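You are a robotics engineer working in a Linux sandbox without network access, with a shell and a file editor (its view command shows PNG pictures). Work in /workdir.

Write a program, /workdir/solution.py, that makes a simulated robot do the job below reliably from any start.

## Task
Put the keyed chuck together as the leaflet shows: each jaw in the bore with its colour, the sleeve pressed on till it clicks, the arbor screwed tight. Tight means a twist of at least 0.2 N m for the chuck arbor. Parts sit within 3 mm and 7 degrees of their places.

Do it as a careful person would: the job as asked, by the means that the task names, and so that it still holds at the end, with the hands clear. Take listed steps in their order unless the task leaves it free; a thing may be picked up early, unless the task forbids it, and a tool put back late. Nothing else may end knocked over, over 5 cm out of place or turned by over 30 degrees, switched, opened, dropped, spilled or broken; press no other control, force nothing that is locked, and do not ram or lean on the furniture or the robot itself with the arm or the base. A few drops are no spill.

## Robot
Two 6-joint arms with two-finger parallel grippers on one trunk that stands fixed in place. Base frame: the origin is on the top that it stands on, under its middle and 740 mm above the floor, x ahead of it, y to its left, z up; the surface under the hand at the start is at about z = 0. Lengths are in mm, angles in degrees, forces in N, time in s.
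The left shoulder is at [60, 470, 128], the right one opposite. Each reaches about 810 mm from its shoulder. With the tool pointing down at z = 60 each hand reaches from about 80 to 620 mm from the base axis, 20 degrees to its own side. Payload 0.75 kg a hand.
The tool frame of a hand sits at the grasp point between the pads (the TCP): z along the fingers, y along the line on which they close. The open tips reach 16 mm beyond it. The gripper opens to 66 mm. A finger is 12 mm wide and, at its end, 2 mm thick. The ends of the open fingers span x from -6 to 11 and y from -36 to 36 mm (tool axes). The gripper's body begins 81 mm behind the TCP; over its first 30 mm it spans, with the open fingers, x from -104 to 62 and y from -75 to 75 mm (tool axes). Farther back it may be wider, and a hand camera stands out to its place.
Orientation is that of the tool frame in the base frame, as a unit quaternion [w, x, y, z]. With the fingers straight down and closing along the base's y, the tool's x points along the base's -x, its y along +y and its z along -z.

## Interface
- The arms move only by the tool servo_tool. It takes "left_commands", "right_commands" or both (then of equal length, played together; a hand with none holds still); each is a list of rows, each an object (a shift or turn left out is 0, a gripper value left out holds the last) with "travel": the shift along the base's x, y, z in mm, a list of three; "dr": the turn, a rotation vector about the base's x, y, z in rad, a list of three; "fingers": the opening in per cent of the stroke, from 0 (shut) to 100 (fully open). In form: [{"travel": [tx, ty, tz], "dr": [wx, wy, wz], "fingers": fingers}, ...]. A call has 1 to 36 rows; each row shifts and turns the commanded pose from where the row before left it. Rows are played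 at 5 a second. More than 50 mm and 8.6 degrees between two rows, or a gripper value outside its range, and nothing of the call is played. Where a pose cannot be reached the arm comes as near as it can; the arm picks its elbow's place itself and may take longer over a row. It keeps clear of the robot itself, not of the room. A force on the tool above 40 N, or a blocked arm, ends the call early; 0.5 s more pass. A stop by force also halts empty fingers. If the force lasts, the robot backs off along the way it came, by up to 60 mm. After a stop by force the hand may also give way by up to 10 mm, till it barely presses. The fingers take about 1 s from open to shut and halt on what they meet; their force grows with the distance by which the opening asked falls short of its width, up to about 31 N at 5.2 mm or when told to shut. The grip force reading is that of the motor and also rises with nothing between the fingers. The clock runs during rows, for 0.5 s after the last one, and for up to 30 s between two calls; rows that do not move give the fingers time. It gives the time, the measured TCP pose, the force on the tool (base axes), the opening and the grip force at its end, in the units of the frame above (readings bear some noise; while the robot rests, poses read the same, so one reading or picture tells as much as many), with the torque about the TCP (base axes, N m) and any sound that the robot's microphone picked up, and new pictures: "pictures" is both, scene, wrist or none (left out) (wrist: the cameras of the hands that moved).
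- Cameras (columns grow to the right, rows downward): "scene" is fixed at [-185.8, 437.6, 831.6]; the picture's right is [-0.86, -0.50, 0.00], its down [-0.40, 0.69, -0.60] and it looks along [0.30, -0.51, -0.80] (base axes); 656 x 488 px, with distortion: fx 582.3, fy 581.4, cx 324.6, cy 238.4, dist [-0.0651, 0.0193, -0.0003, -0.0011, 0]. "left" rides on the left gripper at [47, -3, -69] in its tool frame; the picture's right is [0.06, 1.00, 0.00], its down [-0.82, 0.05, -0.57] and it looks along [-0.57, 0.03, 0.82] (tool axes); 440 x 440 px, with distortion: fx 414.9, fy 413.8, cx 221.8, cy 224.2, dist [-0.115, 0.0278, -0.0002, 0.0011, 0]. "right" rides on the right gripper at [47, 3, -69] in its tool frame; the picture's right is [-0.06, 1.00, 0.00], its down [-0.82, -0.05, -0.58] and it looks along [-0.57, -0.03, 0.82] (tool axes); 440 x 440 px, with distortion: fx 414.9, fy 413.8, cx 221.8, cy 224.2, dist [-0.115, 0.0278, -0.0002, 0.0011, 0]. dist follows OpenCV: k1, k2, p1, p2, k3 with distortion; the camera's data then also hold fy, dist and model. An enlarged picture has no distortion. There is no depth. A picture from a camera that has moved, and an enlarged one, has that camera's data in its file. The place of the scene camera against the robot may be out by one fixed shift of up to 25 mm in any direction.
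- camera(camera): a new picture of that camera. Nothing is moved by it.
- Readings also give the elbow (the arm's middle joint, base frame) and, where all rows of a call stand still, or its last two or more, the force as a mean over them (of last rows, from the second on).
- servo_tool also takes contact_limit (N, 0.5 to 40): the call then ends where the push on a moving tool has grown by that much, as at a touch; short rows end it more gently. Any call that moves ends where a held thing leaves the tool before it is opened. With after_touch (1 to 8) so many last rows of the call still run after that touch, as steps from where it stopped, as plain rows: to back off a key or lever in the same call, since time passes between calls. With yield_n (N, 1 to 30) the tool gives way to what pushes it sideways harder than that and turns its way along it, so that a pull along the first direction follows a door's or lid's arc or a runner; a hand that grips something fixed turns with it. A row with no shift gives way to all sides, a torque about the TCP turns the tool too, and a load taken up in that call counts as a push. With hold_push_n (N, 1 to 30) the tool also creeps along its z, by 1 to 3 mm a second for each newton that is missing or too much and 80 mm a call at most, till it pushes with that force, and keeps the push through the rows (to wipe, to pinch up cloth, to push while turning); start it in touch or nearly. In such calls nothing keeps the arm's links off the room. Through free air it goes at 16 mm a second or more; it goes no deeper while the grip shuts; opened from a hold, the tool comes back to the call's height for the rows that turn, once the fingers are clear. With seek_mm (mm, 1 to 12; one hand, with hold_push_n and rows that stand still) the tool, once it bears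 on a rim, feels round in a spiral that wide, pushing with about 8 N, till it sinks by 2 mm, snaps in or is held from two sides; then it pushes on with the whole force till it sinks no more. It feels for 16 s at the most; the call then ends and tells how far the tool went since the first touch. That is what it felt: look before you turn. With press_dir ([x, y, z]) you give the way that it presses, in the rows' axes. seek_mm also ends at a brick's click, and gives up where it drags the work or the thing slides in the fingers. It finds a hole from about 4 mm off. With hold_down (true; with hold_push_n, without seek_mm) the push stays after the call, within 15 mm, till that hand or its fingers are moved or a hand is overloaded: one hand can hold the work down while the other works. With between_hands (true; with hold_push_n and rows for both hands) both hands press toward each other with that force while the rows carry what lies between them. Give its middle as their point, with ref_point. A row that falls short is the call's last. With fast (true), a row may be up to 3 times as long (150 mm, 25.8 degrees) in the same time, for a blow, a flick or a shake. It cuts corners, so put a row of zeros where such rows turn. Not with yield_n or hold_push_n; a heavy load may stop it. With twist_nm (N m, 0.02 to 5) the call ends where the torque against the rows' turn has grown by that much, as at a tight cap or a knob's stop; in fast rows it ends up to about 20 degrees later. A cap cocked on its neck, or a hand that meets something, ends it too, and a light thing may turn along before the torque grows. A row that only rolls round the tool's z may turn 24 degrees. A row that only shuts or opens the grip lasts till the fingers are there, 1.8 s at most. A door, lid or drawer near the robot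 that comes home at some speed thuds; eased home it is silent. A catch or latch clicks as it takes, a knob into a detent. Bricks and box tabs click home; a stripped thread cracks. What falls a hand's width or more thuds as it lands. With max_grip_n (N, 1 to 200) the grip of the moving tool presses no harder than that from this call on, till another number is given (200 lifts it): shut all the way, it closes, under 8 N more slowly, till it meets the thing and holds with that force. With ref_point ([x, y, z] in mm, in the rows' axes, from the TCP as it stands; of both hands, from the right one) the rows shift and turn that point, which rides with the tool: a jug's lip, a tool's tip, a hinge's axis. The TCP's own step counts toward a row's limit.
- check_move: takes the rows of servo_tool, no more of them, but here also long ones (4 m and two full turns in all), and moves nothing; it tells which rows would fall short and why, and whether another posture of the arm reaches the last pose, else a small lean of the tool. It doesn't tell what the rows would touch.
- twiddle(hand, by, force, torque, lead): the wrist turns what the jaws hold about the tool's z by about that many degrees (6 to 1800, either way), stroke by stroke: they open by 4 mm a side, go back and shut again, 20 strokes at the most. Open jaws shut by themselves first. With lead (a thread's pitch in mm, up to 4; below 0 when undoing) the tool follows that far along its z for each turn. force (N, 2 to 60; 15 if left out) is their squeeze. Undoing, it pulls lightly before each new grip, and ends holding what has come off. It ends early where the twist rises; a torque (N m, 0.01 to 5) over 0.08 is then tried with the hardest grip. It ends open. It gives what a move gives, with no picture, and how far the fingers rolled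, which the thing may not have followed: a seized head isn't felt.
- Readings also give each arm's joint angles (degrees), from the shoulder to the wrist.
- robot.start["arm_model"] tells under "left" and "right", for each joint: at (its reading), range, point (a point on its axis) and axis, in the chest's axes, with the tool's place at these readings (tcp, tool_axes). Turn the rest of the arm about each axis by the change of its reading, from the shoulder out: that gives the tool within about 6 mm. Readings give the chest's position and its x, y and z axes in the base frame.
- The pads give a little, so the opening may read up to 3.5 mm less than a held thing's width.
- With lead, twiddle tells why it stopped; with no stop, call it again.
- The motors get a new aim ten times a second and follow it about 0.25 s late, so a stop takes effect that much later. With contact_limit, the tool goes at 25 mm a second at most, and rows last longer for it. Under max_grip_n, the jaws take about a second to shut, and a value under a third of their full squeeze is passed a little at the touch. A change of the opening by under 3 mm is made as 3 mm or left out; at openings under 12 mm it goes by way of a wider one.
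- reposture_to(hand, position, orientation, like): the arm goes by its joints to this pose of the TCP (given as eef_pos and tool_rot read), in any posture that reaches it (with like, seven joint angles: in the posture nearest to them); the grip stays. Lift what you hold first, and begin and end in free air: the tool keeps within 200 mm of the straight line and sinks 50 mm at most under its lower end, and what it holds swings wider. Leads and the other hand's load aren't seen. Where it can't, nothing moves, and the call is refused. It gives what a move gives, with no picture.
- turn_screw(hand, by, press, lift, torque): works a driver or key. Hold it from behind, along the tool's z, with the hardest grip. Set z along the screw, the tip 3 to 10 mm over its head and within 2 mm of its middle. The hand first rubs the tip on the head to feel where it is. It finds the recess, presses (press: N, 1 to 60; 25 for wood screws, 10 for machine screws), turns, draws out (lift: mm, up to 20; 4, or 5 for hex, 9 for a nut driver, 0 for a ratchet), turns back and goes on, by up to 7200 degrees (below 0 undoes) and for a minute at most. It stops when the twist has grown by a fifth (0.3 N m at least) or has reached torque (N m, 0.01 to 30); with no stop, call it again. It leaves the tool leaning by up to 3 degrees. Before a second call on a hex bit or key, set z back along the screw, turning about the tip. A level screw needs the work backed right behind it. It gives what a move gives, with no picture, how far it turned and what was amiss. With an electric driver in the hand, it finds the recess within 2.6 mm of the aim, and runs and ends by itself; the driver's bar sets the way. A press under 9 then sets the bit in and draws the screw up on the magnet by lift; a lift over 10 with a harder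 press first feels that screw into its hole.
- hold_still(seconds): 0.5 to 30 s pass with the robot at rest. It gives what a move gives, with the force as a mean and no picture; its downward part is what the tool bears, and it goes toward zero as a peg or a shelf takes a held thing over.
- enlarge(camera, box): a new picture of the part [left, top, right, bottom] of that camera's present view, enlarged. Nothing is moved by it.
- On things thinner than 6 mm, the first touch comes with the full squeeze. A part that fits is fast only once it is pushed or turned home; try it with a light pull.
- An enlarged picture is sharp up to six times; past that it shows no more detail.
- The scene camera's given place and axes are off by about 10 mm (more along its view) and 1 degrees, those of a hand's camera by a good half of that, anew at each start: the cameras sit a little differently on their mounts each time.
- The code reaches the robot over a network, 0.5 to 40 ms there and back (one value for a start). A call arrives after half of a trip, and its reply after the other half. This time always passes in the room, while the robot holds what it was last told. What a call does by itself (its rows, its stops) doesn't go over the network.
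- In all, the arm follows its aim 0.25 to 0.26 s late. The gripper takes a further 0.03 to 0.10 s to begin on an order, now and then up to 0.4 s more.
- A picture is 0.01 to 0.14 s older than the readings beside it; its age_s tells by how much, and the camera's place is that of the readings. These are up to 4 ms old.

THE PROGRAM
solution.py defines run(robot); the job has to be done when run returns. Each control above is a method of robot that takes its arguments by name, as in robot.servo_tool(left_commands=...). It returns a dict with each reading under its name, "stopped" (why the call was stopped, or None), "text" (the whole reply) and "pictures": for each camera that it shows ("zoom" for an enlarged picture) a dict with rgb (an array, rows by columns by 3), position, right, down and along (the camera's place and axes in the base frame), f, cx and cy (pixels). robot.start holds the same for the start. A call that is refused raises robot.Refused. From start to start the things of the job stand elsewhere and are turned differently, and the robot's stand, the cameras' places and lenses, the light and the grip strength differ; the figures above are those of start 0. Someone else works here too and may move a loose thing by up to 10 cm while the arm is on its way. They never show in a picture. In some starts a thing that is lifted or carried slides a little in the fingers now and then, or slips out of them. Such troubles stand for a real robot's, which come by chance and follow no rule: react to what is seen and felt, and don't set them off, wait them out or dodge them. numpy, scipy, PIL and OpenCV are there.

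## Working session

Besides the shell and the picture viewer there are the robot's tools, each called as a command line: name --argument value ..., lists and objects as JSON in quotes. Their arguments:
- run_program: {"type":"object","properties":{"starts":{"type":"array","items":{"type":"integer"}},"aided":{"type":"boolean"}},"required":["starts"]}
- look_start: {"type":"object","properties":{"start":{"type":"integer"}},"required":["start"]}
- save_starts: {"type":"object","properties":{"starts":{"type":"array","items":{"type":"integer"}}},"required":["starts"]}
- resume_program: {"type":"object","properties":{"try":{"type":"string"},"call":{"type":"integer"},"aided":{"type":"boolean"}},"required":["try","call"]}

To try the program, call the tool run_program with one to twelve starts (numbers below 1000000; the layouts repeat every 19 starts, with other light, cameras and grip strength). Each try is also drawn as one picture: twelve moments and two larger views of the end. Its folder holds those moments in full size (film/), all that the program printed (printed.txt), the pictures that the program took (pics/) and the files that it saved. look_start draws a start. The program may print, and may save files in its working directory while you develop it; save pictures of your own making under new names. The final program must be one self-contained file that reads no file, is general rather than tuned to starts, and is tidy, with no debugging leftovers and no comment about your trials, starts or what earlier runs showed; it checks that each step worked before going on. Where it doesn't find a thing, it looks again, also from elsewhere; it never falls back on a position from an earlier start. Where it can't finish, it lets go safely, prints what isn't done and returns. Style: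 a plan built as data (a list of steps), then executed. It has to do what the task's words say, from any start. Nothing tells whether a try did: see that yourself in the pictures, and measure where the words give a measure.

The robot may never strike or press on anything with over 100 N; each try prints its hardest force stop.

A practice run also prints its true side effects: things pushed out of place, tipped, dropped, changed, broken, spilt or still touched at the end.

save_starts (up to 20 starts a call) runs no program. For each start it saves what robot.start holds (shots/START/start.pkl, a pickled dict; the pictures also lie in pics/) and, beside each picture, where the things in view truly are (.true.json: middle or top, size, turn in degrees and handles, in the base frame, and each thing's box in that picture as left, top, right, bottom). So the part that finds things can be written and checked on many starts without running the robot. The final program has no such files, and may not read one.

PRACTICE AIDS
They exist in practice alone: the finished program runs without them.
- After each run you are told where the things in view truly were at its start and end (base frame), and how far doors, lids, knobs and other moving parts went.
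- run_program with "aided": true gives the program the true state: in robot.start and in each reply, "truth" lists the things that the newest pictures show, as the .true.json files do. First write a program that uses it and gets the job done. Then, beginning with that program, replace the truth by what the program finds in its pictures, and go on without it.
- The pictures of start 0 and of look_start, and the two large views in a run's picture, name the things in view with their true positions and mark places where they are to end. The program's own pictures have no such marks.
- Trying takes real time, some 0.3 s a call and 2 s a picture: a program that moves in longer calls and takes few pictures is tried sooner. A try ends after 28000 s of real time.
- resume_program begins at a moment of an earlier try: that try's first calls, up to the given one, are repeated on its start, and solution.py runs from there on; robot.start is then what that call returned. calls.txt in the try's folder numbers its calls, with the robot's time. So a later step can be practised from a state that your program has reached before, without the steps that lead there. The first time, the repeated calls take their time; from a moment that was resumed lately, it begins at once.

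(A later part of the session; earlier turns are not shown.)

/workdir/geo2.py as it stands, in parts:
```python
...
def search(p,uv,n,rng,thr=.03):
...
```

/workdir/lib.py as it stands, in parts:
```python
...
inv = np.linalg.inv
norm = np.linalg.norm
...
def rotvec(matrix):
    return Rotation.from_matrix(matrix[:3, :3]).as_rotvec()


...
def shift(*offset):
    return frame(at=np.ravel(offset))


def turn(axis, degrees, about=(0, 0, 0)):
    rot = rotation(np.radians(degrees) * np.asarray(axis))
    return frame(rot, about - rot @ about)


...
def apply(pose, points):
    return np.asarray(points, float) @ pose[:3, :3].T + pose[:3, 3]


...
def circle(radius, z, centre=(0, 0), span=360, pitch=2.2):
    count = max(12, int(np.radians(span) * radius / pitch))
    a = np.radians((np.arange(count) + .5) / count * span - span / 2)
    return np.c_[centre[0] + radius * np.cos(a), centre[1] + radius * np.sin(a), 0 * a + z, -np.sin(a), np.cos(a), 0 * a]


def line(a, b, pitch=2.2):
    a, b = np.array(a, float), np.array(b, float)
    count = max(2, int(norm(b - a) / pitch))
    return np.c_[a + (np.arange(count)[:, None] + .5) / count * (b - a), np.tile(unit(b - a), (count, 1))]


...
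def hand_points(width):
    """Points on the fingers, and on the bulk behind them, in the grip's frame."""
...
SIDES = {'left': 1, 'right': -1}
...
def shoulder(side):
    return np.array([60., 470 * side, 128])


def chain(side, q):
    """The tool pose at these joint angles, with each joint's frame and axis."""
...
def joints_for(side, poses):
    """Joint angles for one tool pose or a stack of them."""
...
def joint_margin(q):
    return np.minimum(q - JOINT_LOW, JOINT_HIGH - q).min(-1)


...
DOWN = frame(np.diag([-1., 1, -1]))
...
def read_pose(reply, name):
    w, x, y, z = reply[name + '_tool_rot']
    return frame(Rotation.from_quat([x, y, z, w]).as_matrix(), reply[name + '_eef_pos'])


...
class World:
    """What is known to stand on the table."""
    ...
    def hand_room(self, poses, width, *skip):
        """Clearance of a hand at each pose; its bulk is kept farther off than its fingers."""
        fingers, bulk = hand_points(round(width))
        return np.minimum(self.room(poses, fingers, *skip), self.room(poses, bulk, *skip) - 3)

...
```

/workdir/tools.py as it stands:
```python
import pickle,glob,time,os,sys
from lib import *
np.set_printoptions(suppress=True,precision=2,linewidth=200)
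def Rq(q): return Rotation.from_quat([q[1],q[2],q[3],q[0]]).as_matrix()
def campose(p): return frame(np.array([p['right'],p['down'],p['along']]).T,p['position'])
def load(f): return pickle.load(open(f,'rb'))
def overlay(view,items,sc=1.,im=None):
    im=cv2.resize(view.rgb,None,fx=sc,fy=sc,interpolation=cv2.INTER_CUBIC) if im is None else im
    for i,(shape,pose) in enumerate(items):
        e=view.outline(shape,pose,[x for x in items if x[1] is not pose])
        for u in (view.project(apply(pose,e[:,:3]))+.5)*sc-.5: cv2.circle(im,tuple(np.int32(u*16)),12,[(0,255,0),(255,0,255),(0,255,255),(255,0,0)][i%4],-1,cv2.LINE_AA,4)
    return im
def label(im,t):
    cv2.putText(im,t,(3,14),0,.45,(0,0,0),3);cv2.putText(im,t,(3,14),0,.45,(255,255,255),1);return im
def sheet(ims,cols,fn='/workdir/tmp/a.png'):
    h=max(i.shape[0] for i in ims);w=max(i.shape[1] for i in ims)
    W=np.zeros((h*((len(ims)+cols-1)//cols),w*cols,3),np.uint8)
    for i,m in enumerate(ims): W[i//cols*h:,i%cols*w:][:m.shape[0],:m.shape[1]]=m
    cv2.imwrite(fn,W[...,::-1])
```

```bash
cd /workdir; grep -n 'STEP\|TROUBLE\|MOVE\|ASTRAY\|!!\|orbit\|nut yaw\|pressed\|screwed\|slide_in\|end real\|squeezed' runs/041_start12/out.txt | cut -c1-230 | head -150
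```

```text
1:[0 0s] STEP survey of the table real0
43:[46 100s] STEP search for the parts real44
56:[72 161s] STEP red jaw real100
61:[77 183s]    MOVE 0.7 left [210.2 250.5  68. ] lean0@-87 y4 w 9 rest None from [210.2 250.5   9. ] t0@-87 x-86
66:[83 195s]    squeezed 8.20 29.90 [209.5 251.6  68.6] lean1@63 y4 q [ 54. -10. 133.   5.  55. -33.]
81:[97 213s]    slide_in True [-1.1 -0.  -0.9] 0.2deg
90:[103 223s]    ASTRAY red jaw 1.18 0.92 [ 0.5  6.3 29.8] t14@93 x90 true [-0.9 12.  56. ] y-92 t14
91:[103 223s] STEP yellow jaw real129
96:[107 230s]    MOVE 4.6 left [216.4 199.4  67.9] lean30@105 y-165 w 9 rest None from [217.1 196.6   9. ] t0@-62 x-85
101:[119 253s]    squeezed 8.10 30.00 [215.  200.7  69.1] lean29@105 y-165 q [ 52. -15. 145.  28.  25. 136.]
116:[134 276s]    slide_in True [-0.2  0.6  0.2] 0.3deg
125:[140 287s]    ASTRAY yellow jaw 0.82 1.65 [-5.3 -2.3 29.6] t15@-146 x-150 true [-11.1  -6.8  56. ] y-153 t15
126:[140 287s] STEP blue jaw real162
131:[144 294s]    MOVE 0.7 left [223.3 142.5  68. ] lean0@106 y25 w 9 rest None from [223.3 142.5   9. ] t0@106 x-5
136:[151 310s]    squeezed 8.10 30.10 [222.5 141.9  67.8] lean0@116 y25 q [ 62.   8. 112.   4.  59.  -3.]
151:[166 332s]    slide_in True [ 0.1  0.5 -0.6] 0.2deg
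160:[172 342s]    ASTRAY blue jaw 1.31 1.93 [ 5.1 -4.2 29.9] t14@-22 x-30 true [10.1 -6.5 56. ] y-64 t15
161:[172 342s] STEP first nut half real191
164:[172 342s]    nut yaw 0.00
168:[176 349s]    MOVE 3.2 left [133.8 284.9  29.7] lean16@80 y16 w 49 rest None from [134.3 276.1  15. ] t38@96 x111
173:[185 370s]    squeezed 47.60 10.70 [133.7 285.6  28.4] lean16@77 y16 q [ 56. -23. 157.  23.  36. -32.]
188:[197 386s]    slide_in True [-0.6  0.2 -2.6] 0.3deg
197:[203 396s]    ASTRAY first nut half 2.19 0.35 [-1.9 -0.5 61. ] t0@-128 x-180 true [-113.5  141.    14. ] y-14 t0 [-15.1  -0.4  67. ] y-179 t0
198:[203 396s] STEP second nut half real221
204:[207 404s]    MOVE 4.7 left [ 91.  168.   28.3] lean23@-23 y67 w 49 rest None from [ 86.1 170.1   8.9] t0@-8 x-23
209:[214 419s]    squeezed 47.60 11.10 [ 90.9 169.4  27.5] lean22@-22 y67 q [ 71.  11. 121.  22.  63.  38.]
224:[228 438s]    slide_in True [0.6 0.1 3.4] 0.2deg
233:[234 448s]    ASTRAY second nut half 0.95 0.58 [-0.2 -0.6 61.1] t0@173 x0 true [12.2 -0.1 67. ] y1 t0 [-17.3   0.3  67. ] y175 t0
234:[234 448s] STEP closing of the nut real252
243:[238 456s]    ASTRAY first nut half 4.18 5.84 [-4.2 -1.4 61.3] t0@-42 x174 true [12.2 -0.1 67. ] y1 t0 [-17.3   0.3  67. ] y175 t0
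244:[238 456s]    ASTRAY second nut half 0.90 0.34 [-0.4 -0.6 61.4] t0@88 x0 true [12.2 -0.1 67. ] y1 t0 [-17.3   0.3  67. ] y175 t0
245:[238 456s]    orbit left [187.5  11.7  80.1] lean15@74 y164 .. [187.3  11.7  80.1] lean15@77 y167
250:[245 478s]    squeezed 46.40 7.60 [188.1  12.3  81.3] lean15@73 y164 q [ 69.  18.  95.  14.  55. 138.]
257:[253 489s]    ASTRAY first nut half 1.38 1.74 [ 1.3  0.1 61.6] t1@60 x-178 true [12.   0.9 67. ] y3 t0 [-12.   -0.9  67. ] y-177 t0
258:[253 489s]    ASTRAY second nut half 0.94 1.81 [-0.1  0.4 61.3] t1@-147 x2 true [12.   0.9 67. ] y3 t0 [-12.   -0.9  67. ] y-177 t0
259:[253 489s] STEP sleeve real276
264:[258 505s]    MOVE 0.6 right [ 174.8 -121.    43.7] lean15@-91 y-1 w 55 rest None from [ 174.9 -118.6    9. ] t0@80 x-1
269:[269 523s]    squeezed 54.60 29.60 [ 175.1 -121.7   44.9] lean16@-90 y-2 q [ 67.   3. 126.  15.  37. 157.]
284:[285 547s]    slide_in True [0.9 0.9 4.2] 0.5deg
293:[291 555s]    ASTRAY sleeve 2.61 0.08 [ 0.3 -1.1 59.1] t0@13 x-0 true [ 0.2 -1.  78. ] y-65 t0
294:[291 555s] STEP click of the sleeve real313
303:[306 579s]   !!  heard: snap
304:[308 581s]    pressed True
311:[312 586s]    ASTRAY sleeve 0.71 0.38 [ 0.2 -0.2 57.4] t0@-105 x0 true [ 0.  0. 76.] y-65 t0
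312:[312 586s] STEP back ring real331
317:[316 593s]    MOVE 3.0 right [ 117.4 -225.8   34.4] lean7@-3 y87 w 32 rest None from [ 115.4 -225.7   17. ] t0@-120 x-3
322:[323 606s]    squeezed 30.70 30.80 [ 116.8 -225.8   34.5] lean7@-3 y87 q [ 69.  -6. 138.  15.  50.  71.]
337:[336 624s]    slide_in True [ 0.1  0.7 -2.1] 0.2deg
346:[342 633s]    ASTRAY back ring 0.18 0.48 [-0.1 -0.  95.7] t0@-77 x-0 true [-1.  -0.2 99. ] y-89 t0
347:[342 633s] STEP arbor real358
352:[346 640s]    MOVE 5.3 right [ 215.5 -298.1   20.8] lean19@83 y-7 w 26 rest None from [ 212.4 -322.5   12. ] t87@83 x-132
357:[355 659s]    squeezed 24.40 29.70 [ 215.7 -297.6   21.3] lean20@83 y-7 q [ 53.   3. 133.  -5.  62. 162.]
372:[369 681s]    slide_in True [0.2 0.8 0.7] 0.5deg
381:[375 690s]    ASTRAY arbor 7.22 0.09 [-0.2 -0.1 94. ] t0@40 x-0 true [  0.   0. 127.] y-47 t0
382:[375 690s] STEP tightening of the arbor real393
386:[375 690s]    orbit right [188.7  10.1 124.7] lean15@47 y137 .. [187.3   6.1 124.7] lean15@-83 y7
392:[384 709s]    squeezed 24.90 29.70 [187.9   9.5 125.5] lean16@47 y137 q [ 70.  41.  48.  13. 104.  30.]
394:[389 723s]    squeezed 24.80 30.00 [188.9  10.8 125.6] lean15@47 y137 q [ 70.  41.  48.  12. 104.  30.]
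396:[394 738s]    squeezed 24.40 29.90 [189.   10.6 125.7] lean15@46 y137 q [ 70.  41.  49.  12. 103.  30.]
398:[399 754s]    squeezed 24.80 29.70 [188.7  10.5 124.8] lean15@48 y137 q [ 71.  41.  47.  12. 104.  30.]
401:[405 768s]    squeezed 24.80 30.20 [188.3   9.7 122.8] lean15@48 y137 q [ 71.  41.  49.  12. 103.  29.]
403:[409 781s]    squeezed 24.40 29.90 [189.2  10.6 124. ] lean15@45 y136 q [ 70.  41.  49.  12. 103.  30.]
405:[413 794s]    squeezed 24.70 30.10 [187.4   9.3 123.7] lean15@47 y137 q [ 70.  41.  49.  12. 103.  30.]
407:[417 808s]    squeezed 24.90 29.30 [187.8   9.6 122. ] lean15@47 y137 q [ 70.  41.  49.  12. 103.  30.]
409:[422 822s]    squeezed 24.50 30.10 [187.8   9.6 123.1] lean15@47 y137 q [ 71.  41.  49.  12. 103.  30.]
412:[427 835s]    squeezed 24.60 30.20 [187.9   9.9 120.1] lean15@47 y136 q [ 70.  41.  49.  12. 103.  30.]
414:[431 848s]    squeezed 24.90 29.90 [187.8   9.5 124.3] lean15@47 y137 q [ 70.  41.  49.  12. 103.  29.]
416:[435 862s]    squeezed 24.70 30.40 [188.6  10.6 120.5] lean15@47 y137 q [ 70.  41.  49.  12. 103.  30.]
418:[439 875s]    squeezed 24.50 30.30 [188.7  10.3 120.4] lean15@46 y137 q [ 70.  41.  49.  12. 103.  29.]
420:[445 891s]    squeezed 24.90 30.40 [188.5  10.4 118.5] lean15@45 y136 q [ 70.  41.  49.  13. 102.  30.]
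423:[450 904s]    squeezed 24.80 30.00 [188.8  10.4 118.8] lean15@47 y137 q [ 70.  41.  49.  12. 102.  29.]
425:[454 917s]    squeezed 24.40 29.90 [188.5  10.2 119.7] lean15@46 y137 q [ 70.  41.  50.  12. 102.  29.]
427:[458 930s]    squeezed 24.90 30.10 [188.4  10.  119.8] lean15@47 y137 q [ 70.  41.  49.  12. 102.  29.]
429:[462 943s]    squeezed 30.70 29.80 [187.1   9.2 116.4] lean15@47 y137 q [ 71.  41.  50.  12. 102.  30.]
430:[462 943s] TROUBLE the fingers did not close properly on the arbor
432:[465 945s] STEP tightening of the arbor real542
436:[465 945s]    orbit right [188.8  10.1 124.7] lean15@47 y137 .. [187.5   6.1 124.7] lean15@-83 y7
442:[474 959s]    squeezed 24.80 29.90 [189.4  10.7 125.5] lean15@47 y137 q [ 70.  41.  47.  12. 104.  29.]
443:[475 964s]   !! stopped in row 20 (right hand): the torque grew by the amount asked; the commanded pose is now the measured one
446:[480 973s]    squeezed 24.50 30.00 [188.3   9.9 122. ] lean15@49 y137 q [ 71.  41.  48.  12. 104.  29.]
447:[481 974s]   !! stopped in row 3 (right hand): the torque grew by the amount asked; the commanded pose is now the measured one
448:[484 980s]    screwed True
458:[490 990s] TROUBLE the chuck body was not where it had been
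460:[492 992s] STEP tightening of the arbor real566
464:[492 992s]    orbit right [189.   10.1 124.3] lean15@47 y137 .. [187.6   6.1 124.3] lean15@-83 y7
470:[497 1002s]    squeezed 24.60 30.10 [189.2  10.4 124.4] lean15@46 y136 q [ 70.  41.  48.  12. 104.  30.]
471:[498 1003s]   !! stopped in row 4 (right hand): the torque grew by the amount asked; the commanded pose is now the measured one
474:[503 1009s]    squeezed 24.70 30.50 [189.   10.5 120.8] lean16@47 y137 q [ 70.  42.  48.  12. 104.  29.]
475:[504 1010s]   !! stopped in row 4 (right hand): the torque grew by the amount asked; the commanded pose is now the measured one
476:[507 1016s]    screwed True
486:[513 1026s] TROUBLE the chuck body was not where it had been
488:[515 1028s] STEP tightening of the arbor real584
492:[515 1028s]    orbit right [189.1  10.1 124.2] lean15@47 y137 .. [187.8   6.  124.2] lean15@-83 y7
498:[522 1041s]    squeezed 24.60 29.70 [188.9  10.4 124.2] lean15@46 y137 q [ 70.  41.  49.  12. 103.  29.]
499:[523 1042s]   !! stopped in row 3 (right hand): the torque grew by the amount asked; the commanded pose is now the measured one
502:[527 1046s]    squeezed 24.70 30.60 [189.7  10.9 122.5] lean15@48 y138 q [ 70.  42.  48.  12. 104.  28.]
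503:[528 1048s]   !! stopped in row 4 (right hand): the torque grew by the amount asked; the commanded pose is now the measured one
504:[531 1053s]    screwed True
514:[537 1064s] TROUBLE the chuck body was not where it had been
516:[539 1066s] STEP tightening of the arbor real603
520:[539 1066s]    orbit right [189.2  10.  124.2] lean15@47 y137 .. [187.9   6.  124.2] lean15@-83 y7
526:[547 1080s]    squeezed 24.70 30.30 [189.    9.8 125.3] lean15@46 y137 q [ 70.  41.  49.  12. 103.  29.]
527:[548 1081s]   !! stopped in row 3 (right hand): the torque grew by the amount asked; the commanded pose is now the measured one
530:[552 1085s]    squeezed 24.70 29.80 [188.1   9.4 124.4] lean15@48 y138 q [ 71.  41.  49.  12. 103.  29.]
531:[553 1086s]   !! stopped in row 4 (right hand): the torque grew by the amount asked; the commanded pose is now the measured one
532:[556 1092s]    screwed True
542:[562 1103s] TROUBLE the chuck body was not where it had been
544:[564 1105s] STEP tightening of the arbor real622
548:[564 1105s]    orbit right [189.3  10.  124.2] lean15@47 y137 .. [187.9   6.  124.2] lean15@-83 y7
554:[569 1115s]    squeezed 24.70 29.70 [188.9   9.9 125.8] lean15@47 y137 q [ 70.  41.  48.  12. 104.  30.]
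555:[570 1116s]   !! stopped in row 4 (right hand): the torque grew by the amount asked; the commanded pose is now the measured one
558:[574 1120s]    squeezed 24.70 30.00 [189.9  11.3 125.2] lean15@48 y138 q [ 70.  41.  47.  12. 104.  29.]
559:[575 1121s]   !! stopped in row 4 (right hand): the torque grew by the amount asked; the commanded pose is now the measured one
560:[578 1127s]    screwed True
570:[584 1138s] TROUBLE the chuck body was not where it had been
572:[586 1139s] STEP tightening of the arbor real641
576:[586 1139s]    orbit right [189.3  10.  124.1] lean15@47 y137 .. [188.    6.  124.1] lean15@-83 y7
582:[598 1159s]    squeezed 24.70 30.10 [189.3  10.5 125.2] lean15@46 y137 q [ 70.  41.  49.  12. 103.  29.]
583:[599 1160s]   !! stopped in row 3 (right hand): the torque grew by the amount asked; the commanded pose is now the measured one
586:[603 1164s]    squeezed 24.80 30.00 [189.3  10.3 122.9] lean15@48 y138 q [ 70.  41.  48.  12. 103.  28.]
587:[604 1166s]   !! stopped in row 3 (right hand): the torque grew by the amount asked; the commanded pose is now the measured one
588:[607 1171s]    screwed True
598:[613 1182s] TROUBLE the chuck body was not where it had been
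600:[617 1189s] end real 664.20 cpu 138.48
```

```bash
cd /workdir && grep -n 'STEP\|TROUBLE\|MOVE\|ASTRAY\|!!\|orbit\|nut yaw\|pressed\|screwed\|slide_in\|end real\|squeezed' runs/041_start0/out.txt | cut -c1-280 | head -50
```

```text
1:[0 0s] STEP survey of the table real0
43:[45 101s] STEP search for the parts real44
57:[71 166s] STEP red jaw real105
62:[76 188s]    MOVE 6.3 left [207.1 287.9  66.8] lean45@78 y168 w 9 rest None from [206.  282.8   9. ] t0@-40 x-2
67:[82 202s]    squeezed 7.80 30.90 [206.8 288.6  66.8] lean45@78 y167 q [ 13. -14. 153.  59.  57.  50.]
82:[97 224s]    slide_in True [-0.1  0.4 -0.8] 0.7deg
91:[103 235s]    ASTRAY red jaw 2.09 2.96 [ 2.1  5.8 28.2] t16@96 x90 true [-0.1 12.8 56. ] y91 t17
92:[103 235s] STEP yellow jaw real136
97:[107 242s]    MOVE 1.2 left [199.5 229.5  67.7] lean15@146 y-124 w 9 rest None from [201.6 228.    9. ] t0@-31 x-94
102:[114 261s]    squeezed 8.20 31.00 [198.8 229.9  68. ] lean15@147 y-124 q [  66.  -15.  140.  -11.   42. -140.]
117:[143 309s]    slide_in True [ 0.   0.4 -0.4] 0.3deg
126:[149 318s]    ASTRAY yellow jaw 1.40 1.36 [-5.2 -2.9 30.2] t15@-150 x-150 true [-10.5  -7.   56. ] y-25 t15
127:[149 318s] STEP blue jaw real179
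132:[153 326s]    MOVE 7.0 left [197.  168.   64.4] lean37@-75 y15 w 9 rest None from [194.9 175.8   9. ] t0@106 x-95
137:[160 342s]    squeezed 7.80 30.50 [197.9 166.7  64.5] lean38@-74 y15 q [68. 28. 91. -3. 98. -6.]
152:[178 374s]    slide_in True [ 0.2 -0.6 -5.6] 0.4deg
161:[184 384s]    ASTRAY blue jaw 0.92 0.84 [ 5.8 -2.6 29.5] t14@-34 x-30 true [11.5 -6.4 56. ] y-76 t14
162:[184 384s] STEP first nut half real213
165:[184 384s]    nut yaw 30.00
167:[187 391s]   !!  left hand out of reach, approached as far as the arm can: row 10 (row 10: the arm would meet the robot's body; short by 5.0 mm and 4.0 degrees)
168:[187 391s] TROUBLE the left arm was stopped: out of reach
170:[189 393s] STEP first nut half real217
173:[189 393s]    nut yaw 30.00
175:[192 400s]   !!  left hand out of reach, approached as far as the arm can: row 10 (row 10: the arm would meet the robot's body; short by 4.0 mm and 4.0 degrees)
176:[192 400s] TROUBLE the left arm was stopped: out of reach
178:[194 401s] STEP first nut half real221
181:[194 401s]    nut yaw 30.00
183:[197 408s]   !!  left hand out of reach, approached as far as the arm can: row 10 (row 10: the arm would meet the robot's body; short by 5.0 mm and 5.0 degrees)
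184:[197 408s] TROUBLE the left arm was stopped: out of reach
186:[199 409s] STEP first nut half real224
189:[199 409s]    nut yaw 30.00
191:[202 416s]   !!  left hand out of reach, approached as far as the arm can: row 10 (row 10: the arm would meet the robot's body; short by 5.0 mm and 4.0 degrees)
192:[202 416s] TROUBLE the left arm was stopped: out of reach
194:[204 418s] STEP first nut half real228
197:[204 418s]    nut yaw 30.00
199:[207 424s]   !!  left hand out of reach, approached as far as the arm can: row 10 (row 10: the arm would meet the robot's body; short by 3.0 mm and 3.0 degrees)
200:[207 424s] TROUBLE the left arm was stopped: out of reach
202:[209 426s] STEP first nut half real232
205:[209 426s]    nut yaw 30.00
207:[212 433s]   !!  left hand out of reach, approached as far as the arm can: row 10 (row 10: the arm would meet the robot's body; short by 3.0 mm and 3.0 degrees)
208:[212 433s] TROUBLE the left arm was stopped: out of reach
210:[214 434s] STEP first nut half real236
213:[214 434s]    nut yaw 30.00
215:[217 442s]   !!  left hand out of reach, approached as far as the arm can: row 10 (row 10: the arm would meet the robot's body; short by 3.0 mm and 3.0 degrees)
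216:[217 442s] TROUBLE the left arm was stopped: out of reach
218:[221 450s] end real 241.46 cpu 80.39
```

```bash
cd /workdir && sed -n 448,460p runs/041_start12/out.txt | cut -c1-200; cat sends.py; python sends.py 041_start0 186 190
```

```text
[484 980s]    screwed True
[484 980s] inspect arbor cpu123
[484 980s] hand_at_chuck cpu123
[486 984s]    fit see_body BODY v[119] sh0.80 p0.91 n119 d[-0.1  0.7  1.2] r[-0.6  1.1  0. ]
[486 984s]    fit see_body BODY v[119] sh0.75 p0.96 n139 d[-0.3  0.2 -0. ] r[ 0. -0. -0.]
[488 987s]    fit see_body BODY v[120] sh0.68 p0.50 n30 d[-0.2 -0.   0.4] r[-0.  -0.2 -0.2]
[488 987s]    find_body 120 None
[488 987s] seek_body right cpu124
[490 990s]    fit see_body BODY v[121] sh0.84 p0.97 n165 d[ 0.3  0.2 -1.8] r[ 0.1 -0.1  0. ]
[490 990s]    fit see_body BODY v[121] sh0.80 p0.96 n164 d[ 0.2  0.2 -0.2] r[0. 0. 0.]
[490 990s] TROUBLE the chuck body was not where it had been
[490 990s] recover cpu124
[492 992s] STEP tightening of the arbor real566
from tools import *
S=load(glob.glob('runs/'+sys.argv[1]+'*')[0]+'/sends.pkl');a,b=int(sys.argv[2]),int(sys.argv[3])
for s in S:
    if a<=s['call']<=b: print(s['call'],s['who'][:8],'ask',(s['cmd'][-1]-s['q0']).round(2),'got',(s['q']-s['q0']).round(2),'P',s['P'][:3,3].round(1),'F',np.round(s['F'],0),len(s['cmd']))
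187 go ask [-36.61  20.99   5.21  25.29  11.78  13.52] got [-31.36  18.36   4.57  21.55   9.97  10.97] P [241.1 353.6  78. ] F [ 2. -0.  3.] 16
188 recover ask [0. 0. 0. 0. 0. 0.] got [-0.06 -0.03  0.11  0.14 -0.02 -0.11] P [241.  353.5  78. ] F [ 2. -1.  2.] 1
189 recover ask [0. 0. 0. 0. 0. 0.] got [ 0.04  0.13  0.16  0.04 -0.19  0.03] P [ 209.  -407.8  257.7] F [ 0. -0. -0.] 1
190 go ask [ 22.93 -15.74  -3.32 -16.49  -5.96 -23.  ] got [ 23.25 -15.76  -3.38 -16.54  -5.83 -21.9 ] P [205.2 328.4  91.6] F [-4.  0.  1.] 14
```

View /workdir/runs/041_start0/film.png

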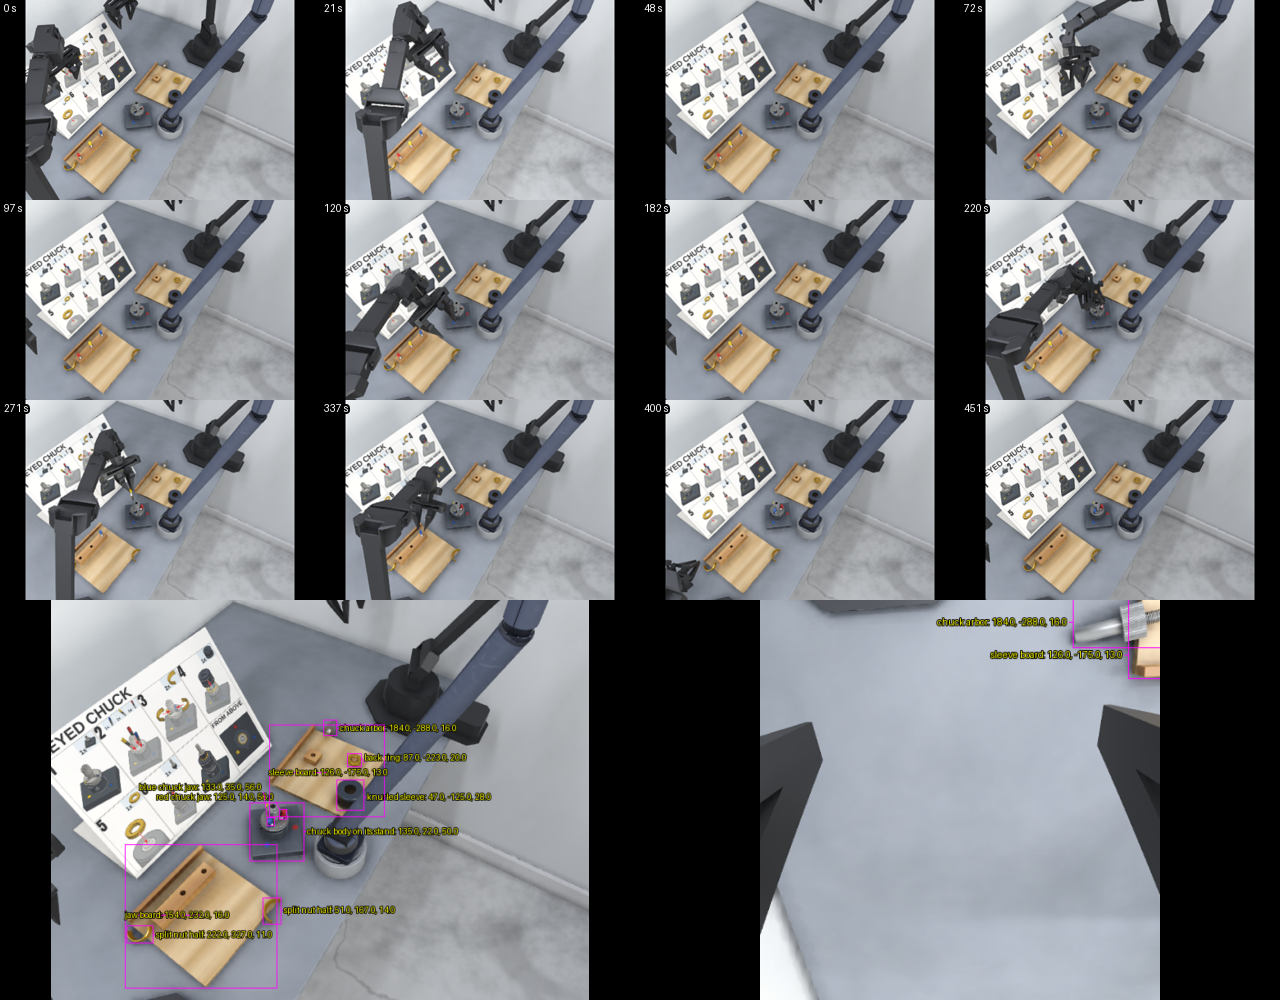

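```bash
cd /workdir && python - <<'E'
from tools import *
S=load('runs/041_start0/sends.pkl')
for s in S:
    if not s['ok']:
        print(s['call'],s['q'].round(1),s['cmd'][-1].round(1));T,fr,ax=chain(1,s['q']);print(T.round(2),fr[:,:3,3].round())
        break
E
grep -rh "would meet" runs/*/out.txt runs/*/printed.txt 2>/dev/null | cut -c1-250 | sort | uniq | head -20
```

```text
187 [-15.7  -8.2 153.4  58.4  71.3  61.4] [-20.9  -5.6 154.   62.1  73.1  64. ]
[[  0.44  -0.9    0.   241.1 ]
 [ -0.49  -0.24  -0.84 353.6 ]
 [  0.75   0.37  -0.55  78.  ]
 [  0.     0.     0.     1.  ]] [[ 60. 470. 128.]
 [ 60. 470. 128.]
 [ 76. 474. 434.]
 [241. 521. 187.]
 [241. 521. 187.]
 [241. 521. 187.]]
   -> [125.6, -199.6, 200.3] [76.5, -14.7, 0.0, 111.1, -0.2, 84.0, 76.8] None ["right hand out of reach, approached as far as the arm can: row 4 (row 4: the arm would meet the robot's body; short by 25.0 mm and 0.0 degrees)"]
   -> [127.8, 199.6, 199.7] [76.3, -14.3, 0.0, 110.8, -0.6, 84.2, 76.5] None ["left hand out of reach, approached as far as the arm can: row 4 (row 4: the arm would meet the robot's body; short by 25.0 mm and 0.0 degrees)"]
 t 5.9 p [100.2 -25.4 185.6] err [45.3 -0.4  6. ] [-1.2 19.6 -0.5] F [4.3, 18.0, 3.4] w 66.0 0.0 q1 76.6  ["right hand out of reach, approached as far as the arm can: row 3 (row 3: the arm would meet the robot's body; short by 14.0 mm and 6.0 degrees
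[187 391s]   !!  left hand out of reach, approached as far as the arm can: row 10 (row 10: the arm would meet the robot's body; short by 5.0 mm and 4.0 degrees)
[192 400s]   !!  left hand out of reach, approached as far as the arm can: row 10 (row 10: the arm would meet the robot's body; short by 4.0 mm and 4.0 degrees)
[197 408s]   !!  left hand out of reach, approached as far as the arm can: row 10 (row 10: the arm would meet the robot's body; short by 5.0 mm and 5.0 degrees)
[202 416s]   !!  left hand out of reach, approached as far as the arm can: row 10 (row 10: the arm would meet the robot's body; short by 5.0 mm and 4.0 degrees)
[207 424s]   !!  left hand out of reach, approached as far as the arm can: row 10 (row 10: the arm would meet the robot's body; short by 3.0 mm and 3.0 degrees)
[212 433s]   !!  left hand out of reach, approached as far as the arm can: row 10 (row 10: the arm would meet the robot's body; short by 3.0 mm and 3.0 degrees)
[217 442s]   !!  left hand out of reach, approached as far as the arm can: row 10 (row 10: the arm would meet the robot's body; short by 3.0 mm and 3.0 degrees)
left [-100, 250, 100] t: row 2 (row 2: the arm would meet the robot's body; short by 213.0 mm and 0.0 degrees; no clear posture reaches the last pose from here)
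left [0, 200, 100] t: row 2 (row 2: the arm would meet the robot's body; short by 124.0 mm and 0.0 degrees; no clear posture reaches the last pose from here)
left [100, 100, 100] t: row 2 (row 2: the arm would meet the robot's body; short by 47.0 mm and 0.0 degrees; no clear posture reaches the last pose from here; it does with the tool turned by [0.0, 15.0, 0.0] degrees about the base axes)
left [100, 200, 200] CHECK uld fall short: row 4 (row 4: the arm would meet the robot's body; short by 25.0 mm and 0.0 degrees; no clear posture reaches the last pose from here; it does with the tool turned by [-11.0, 11.0, 0.0] degrees about the bas
left [130, 0, 100] t: row 2 (row 2: the arm would meet the robot's body; short by 41.0 mm and 0.0 degrees; no clear posture reaches the last pose from here; it does with the tool turned by [-11.0, 11.0, 0.0] degrees about the base axes)
left [130, 0, 100] t: row 2 (row 2: the arm would meet the robot's body; short by 42.0 mm and 0.0 degrees; no clear posture reaches the last pose from here; it does with the tool turned by [-11.0, 11.0, 0.0] degrees about the base axes)
left [75, 27, 60] t: row 2 (row 2: the arm would meet the robot's body; short by 90.0 mm and 0.0 degrees; no clear posture reaches the last pose from here; it does with the tool turned by [0.0, 30.0, 0.0] degrees about the base axes)
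right [-100, -250, 100] rt: row 2 (row 2: the arm would meet the robot's body; short by 212.0 mm and 0.0 degrees; no clear posture reaches the last pose from here)
right [-100, -250, 100] rt: row 2 (row 2: the arm would meet the robot's body; short by 213.0 mm and 0.0 degrees; no clear posture reaches the last pose from here)
right [0, -200, 100] rt: row 2 (row 2: the arm would meet the robot's body; short by 124.0 mm and 0.0 degrees; no clear posture reaches the last pose from here)
```

```bash
cd /workdir && python - <<'E'
from tools import *
s=load('shots/0/start.pkl')
print(s['arm_model']['left'])
E
cat > solution.py <<'E'
import sys; sys.path.insert(0,'/workdir')
from devrun import *
def rows_for(side,q0,qs):
    rows=[];last=chain(side,q0)[0]
    for q in qs:
        p=chain(side,q)[0];rows.append({'travel':(p-last)[:3,3].tolist(),'dr':rotvec(p@inv(last)).tolist()});last=p
    return rows
@guard
def run(robot):
    R=robot.r;rng=np.random.default_rng(1);out=[]
    for name,side in SIDES.items():
        q0=joints_for(side,read_pose(R.start,name))
        for k in range(220 if side>0 else 60):
            while True:
                tcp=rng.uniform((-20,-150,15),(340,430,200))*(1,side,1)
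                if k%2: tcp=rng.uniform((40,240,15),(300,430,150))*(1,side,1)
                p=shift(tcp)@turn(Z,rng.uniform(0,360))@turn(Y,rng.uniform(0,66))@turn(Z,rng.uniform(0,360))@DOWN
                q=joints_for(side,p)
                if joint_margin(q)>-1.5: break
            qs=np.linspace(q0,q,37)[1:]
            try: t=R.check_move(**{name+'_commands':rows_for(side,q0,qs)})['text']
            except R.Refused as e: t='REF '+str(e)
            out.append((side,qs,t))
    pickle.dump(out,open('chk.pkl','wb'))
E
```

```text
{'at': [51.44, 13.54, 0.0, 72.89, -0.01, 94.49, 51.16], 'range': [[-175.0, 175.0], [-104.0, 70.0], [0.0, 0.0], [2.0, 178.0], [-175.0, 175.0], [-105.0, 126.0], [-175.0, 175.0]], 'point': [[60.0, 470.0, -48.0], [60.0, 470.0, 0.0], [60.0, 470.0, 0.0], [139.9, 369.8, 277.8], [264.3, 213.7, 290.2], [326.5, 135.7, 296.4], [325.4, 137.0, 191.7]], 'axis': [[0.0, 0.0, -1.0], [0.782, 0.6233, 0.0], [0.0, 0.0, 0.0], [0.782, 0.6233, 0.0], [-0.6221, 0.7805, -0.0623], [0.782, 0.6233, 0.0001], [0.0099, -0.0126, 0.9999]], 'slides': [False, False, False, False, False, False, False], 'tcp': [324.6, 138.2, 96.7], 'tool_axes': [[-1.0, 0.0042, 0.0092], [0.0043, 0.9999, 0.0125], [-0.0091, 0.0126, -0.9999]]}
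```

run_program --starts '[0]' --aided true

```text
start 0: the program ran to its end; ended at 12 s after 280 calls; force stops 0; side effects: none; picture: runs/042_start0/film.png
truly, at the start (base frame, mm): chuck body on its stand middle [135.0, 22.0, 50.0], turned 128.0 degrees; red chuck jaw middle [205.0, 283.0, 36.0], turned -95.0 degrees; yellow chuck jaw middle [200.0, 228.0, 36.0], turned -95.0 degrees; blue chuck jaw middle [194.0, 173.0, 36.0], turned -95.0 degrees; split nut half middle [52.0, 167.0, 14.0], turned 13.0 degrees; split nut half middle [223.0, 325.0, 11.0], turned 131.0 degrees; back ring middle [87.0, -223.0, 20.0], turned -89.0 degrees; knurled sleeve middle [47.0, -125.0, 28.0], turned -100.0 degrees; chuck arbor middle [184.0, -288.0, 16.0], turned -89.0 degrees; chuck leaflet middle [388.0, 28.0, 133.0], turned -94.0 degrees; jaw board middle [155.0, 232.0, 16.0], turned -95.0 degrees; sleeve board middle [126.0, -175.0, 13.0], turned -89.0 degrees
truly, at the end (base frame, mm): chuck body on its stand middle [135.0, 22.0, 50.0], turned 128.0 degrees; red chuck jaw middle [205.0, 283.0, 36.0], turned -95.0 degrees; yellow chuck jaw middle [200.0, 228.0, 36.0], turned -95.0 degrees; blue chuck jaw middle [194.0, 173.0, 36.0], turned -95.0 degrees; split nut half middle [52.0, 167.0, 14.0], turned 13.0 degrees; split nut half middle [223.0, 325.0, 11.0], turned 131.0 degrees; back ring middle [87.0, -223.0, 20.0], turned -89.0 degrees; knurled sleeve middle [47.0, -125.0, 28.0], turned -100.0 degrees; chuck arbor middle [184.0, -288.0, 16.0], turned -89.0 degrees; chuck leaflet middle [388.0, 28.0, 133.0], turned -94.0 degrees; jaw board middle [155.0, 232.0, 16.0], turned -95.0 degrees; sleeve board middle [126.0, -175.0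, 13.0], turned -89.0 degrees
```

```bash
cd /workdir && python - <<'E'
from tools import *
import re
O=load('runs/042_start0/chk.pkl')
ok=[];bad=[]
for side,qs,t in O:
    m=re.search(r'row (\d+)[^(]*\(row \d+: ([^;)]*)',t)
    if not m:
        if 'REF' in t: print(t[:200])
        ok+=list(qs);continue
    k=int(m.group(1))-1;ok+=list(qs[:k]);bad.append((side,qs[k],m.group(2)))
print(O[0][2][-300:])
ok=np.array(ok);print(len(bad),ok.min(0),ok.max(0))
for s,q,w in bad: print(s,q.round(0),chain(s,q)[0][:3,3].round(),chain(s,q)[1][3,:3,3].round(),w[:40])
E
```

```text
every row is in reach
20 [ -20.17  -68.48   36.43  -92.51   17.47 -165.38] [ 75.87  52.3  160.4   92.3  118.66 166.3 ]
1 [ 35. -26. 154.  33.  79.  -9.] [ 69. 332.  86.] [190. 378. 238.] the arm would meet the robot's body
1 [ 61. -35. 151.   0.  67. -49.] [125. 353.  75.] [131. 341. 274.] the arm would meet the robot's body
1 [-20.   5. 150.  30.  68. 159.] [184. 416.  15.] [261. 541. 150.] the arm would meet the robot's body
1 [ 30. -11. 149. -11.  56. -99.] [213. 416.  21.] [236. 367. 213.] the arm would meet the robot's body
1 [ 40.  -7. 139.  -1.  87. -23.] [157. 395.  77.] [249. 310. 233.] the arm would meet the robot's body
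1 [ 55. -35. 152.  14.  76. 133.] [ 78. 359.  80.] [143. 351. 269.] the arm would meet the robot's body
1 [ -10.  -50.  150.   21.  101. -163.] [109. 408. 141.] [163. 489. 315.] the arm would meet the robot's body
1 [  69.  -44.  152.   17.   76. -145.] [ 44. 349. 101.] [103. 357. 292.] the arm would meet the robot's body
1 [ 42. -16. 144.   0.  71. -79.] [168. 372.  58.] [217. 329. 247.] the arm would meet the robot's body
1 [  74.  -46.  152.    8.   82. -144.] [ 59. 378. 102.] [ 91. 360. 299.] the arm would meet the robot's body
1 [ 66.  -2. 146. -20.  71.  69.] [168. 384.  29.] [151. 262. 187.] the arm would meet the robot's body
1 [  38.  -11.  143.   18.   78. -122.] [124. 342.  67.] [237. 332. 231.] the arm would meet the robot's body
1 [ 40. -51. 155.  -6.  77. 107.] [145. 425.  94.] [134. 409. 292.] the arm would meet the robot's body
1 [ 30.  -3. 146.  29.  72.  -9.] [125. 327.  42.] [255. 358. 191.] the arm would meet the robot's body
1 [-15.  -6. 145.  20.  73.  58.] [201. 439.  44.] [277. 528. 206.] the arm would meet the robot's body
-1 [ 28. -15. 144.  14.  89.  39.] [ 121. -384.   93.] [ 249. -369.  245.] the arm would meet the robot's body
-1 [ 16. -21. 149.  23.  84. -57.] [ 126. -371.   88.] [ 239. -419.  246.] the arm would meet the robot's body
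-1 [ 36. -38. 151.  20. 100. 113.] [  47. -396.  126.] [ 172. -388.  281.] the arm would meet the robot's body
-1 [ 45. -30. 145.   6.  93.  51.] [ 103. -399.  116.] [ 184. -348.  291.] the arm would meet the robot's body
-1 [  9.  -9. 147.  33.  76.  22.] [ 166. -348.   64.] [ 270. -438.  210.] the arm would meet the robot's body
```

```bash
cd /workdir && cat > an20.py <<'E'
from tools import *
import re
def data(*runs):
    ok=[];bad=[]
    for r in runs:
      for side,qs,t in load(f'runs/{r}/chk.pkl'):
        m=re.search(r'row (\d+)[^(]*\(row \d+: ([^;)]*)',t)
        if not m: ok+=[(side,q) for q in qs];continue
        k=int(m.group(1))-1;ok+=[(side,q) for q in qs[:k]];bad.append((side,qs[k]))
    return ok,bad
if __name__=='__main__':
    ok,bad=data('042_start0');bad.append((1,np.array([-17,-7.5,153.6,59.3,71.8,62])))
    w=World();f,b=hand_points(66)
    def feat(s,q):
        T=chain(s,q)[0];ax=[np.array([0,0,z]) for z in (0,-50,-100,-150)]
        c=[norm(apply(T,a)[:2]-shoulder(s)[:2]) for a in ax]
        rr=lambda P:norm(apply(T,P)[:,:2]-shoulder(s)[:2],axis=1).min()
        return np.r_[c,rr(f),rr(b),w.hand_room(T[None],66)[0]]
    B=np.array([feat(*x) for x in bad]);print(B.round())
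    G=np.array([feat(*x) for x in ok]);print(len(G),G.min(0));print(G[np.argsort(G[:,5])[:15]].round());print(G[np.argsort(G[:,0])[:10]].round())
E
python an20.py
```

```text
[[138. 132. 134. 143.  81.  70.   1.]
 [134. 137. 141. 144.  83.  68.  -2.]
 [135. 145. 163. 186.  98.  62. -14.]
 [162. 172. 182. 193. 111.  95.  -4.]
 [123. 154. 185. 216. 101. 111.  22.]
 [112. 118. 125. 134.  81.  36.   3.]
 [ 79.  75.  79.  89.  15.   9. -30.]
 [122. 119. 118. 119.  56.  38. -14.]
 [145. 162. 178. 195. 105.  93.  22.]
 [ 92.  97. 102. 108.  42.  36. -20.]
 [138. 156. 178. 202. 115. 106.  -5.]
 [143. 160. 179. 201. 105.  96.  22.]
 [ 96.  96.  95.  96.  38.  18. -27.]
 [157. 167. 182. 202. 120. 111.  14.]
 [145. 160. 180. 201. 105.  98.  17.]
 [105. 129. 156. 185.  67.  76.   1.]
 [119. 128. 144. 163.  98.  69.   0.]
 [ 75.  78.  92. 114.  43.  34.  -5.]
 [ 83. 105. 128. 151.  46.  45. -20.]
 [162. 165. 176. 192. 106.  89.  20.]
 [216. 196. 184. 181. 137. 102.  22.]]
10015 [ 78.67  80.76  64.91  48.13  19.96   3.21 -24.2 ]
[[128. 115. 105.  97.  93.   3.  22.]
 [105.  87.  70.  54.  42.   3.   9.]
 [102.  83.  65.  48.  37.   5.   1.]
 [117. 101.  85.  71.  39.   5. -21.]
 [132. 121. 111. 104.  94.   5.  22.]
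 [121. 106.  93.  84.  78.   5.  13.]
 [137. 126. 118. 111.  96.   5.  22.]
 [109.  92.  76.  61.  48.   7.  17.]
 [124. 110.  99.  90.  87.   8.  22.]
 [118. 102.  88.  77.  70.   9.   1.]
 [122. 106.  92.  77.  44.   9. -16.]
 [114.  98.  82.  69.  53.  15.  21.]
 [142. 132. 124. 119.  98.  16.  22.]
 [ 86.  87.  94. 106.  26.  18. -19.]
 [ 82.  81.  86.  97.  20.  19. -24.]]
[[ 79.  85. 101. 123.  44.  35.  -5.]
 [ 82.  81.  86.  97.  20.  19. -24.]
 [ 82.  84.  86.  88.  52.  28.  -5.]
 [ 83. 117. 151. 186.  47.  77. -19.]
 [ 84.  93. 110. 132.  46.  37.  -2.]
 [ 86.  87.  94. 106.  26.  18. -19.]
 [ 90. 113. 139. 166.  80.  49.  14.]
 [ 90. 101. 119. 141.  51.  40.   1.]
 [ 90.  92.  94.  96.  60.  32.   3.]
 [ 92.  94. 102. 114.  33.  20. -13.]]
```

```bash
cd /workdir && cat > t.py <<'E'
from an20 import *
import matplotlib; matplotlib.use('Agg')
E
python t.py 2>&1 | tail -1; cat > t.py <<'E'
from an20 import *
ok,bad=data('042_start0');bad.append((1,np.array([-17,-7.5,153.6,59.3,71.8,62])))
f,b=hand_points(66)
im=np.full((1000,1400,3),255,np.uint8)
def pts(s,q,P):
    p=apply(chain(s,q)[0],P);return norm(p[:,:2]-shoulder(s)[:2],axis=1),p[:,2]
for j,P in enumerate((f,b)):
    for s,q in ok:
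        r,z=pts(s,q,P);m=(r<190)&(z<280)&(z>0)
        im[np.int32(990-z[m]*3.4),np.int32(700*j+r[m]*3.4)]=(0,160,0)
    for i,(s,q) in enumerate(bad):
        r,z=pts(s,q,P);k=np.argmin(np.maximum(r,z-40))
        cv2.putText(im,str(i),(int(700*j+r[k]*3.4),int(990-z[k]*3.4)),0,.5,(255,0,0),2);cv2.circle(im,(int(700*j+r[k]*3.4),int(990-z[k]*3.4)),3,(255,0,0),-1)
    for r in range(0,200,50): cv2.line(im,(int(700*j+r*3.4),0),(int(700*j+r*3.4),999),(0,0,0))
for z in range(0,290,50): cv2.line(im,(0,int(990-z*3.4)),(1399,int(990-z*3.4)),(0,0,0))
sheet([im],1)
E
python t.py
```

```text
ModuleNotFoundError: No module named 'matplotlib'
```

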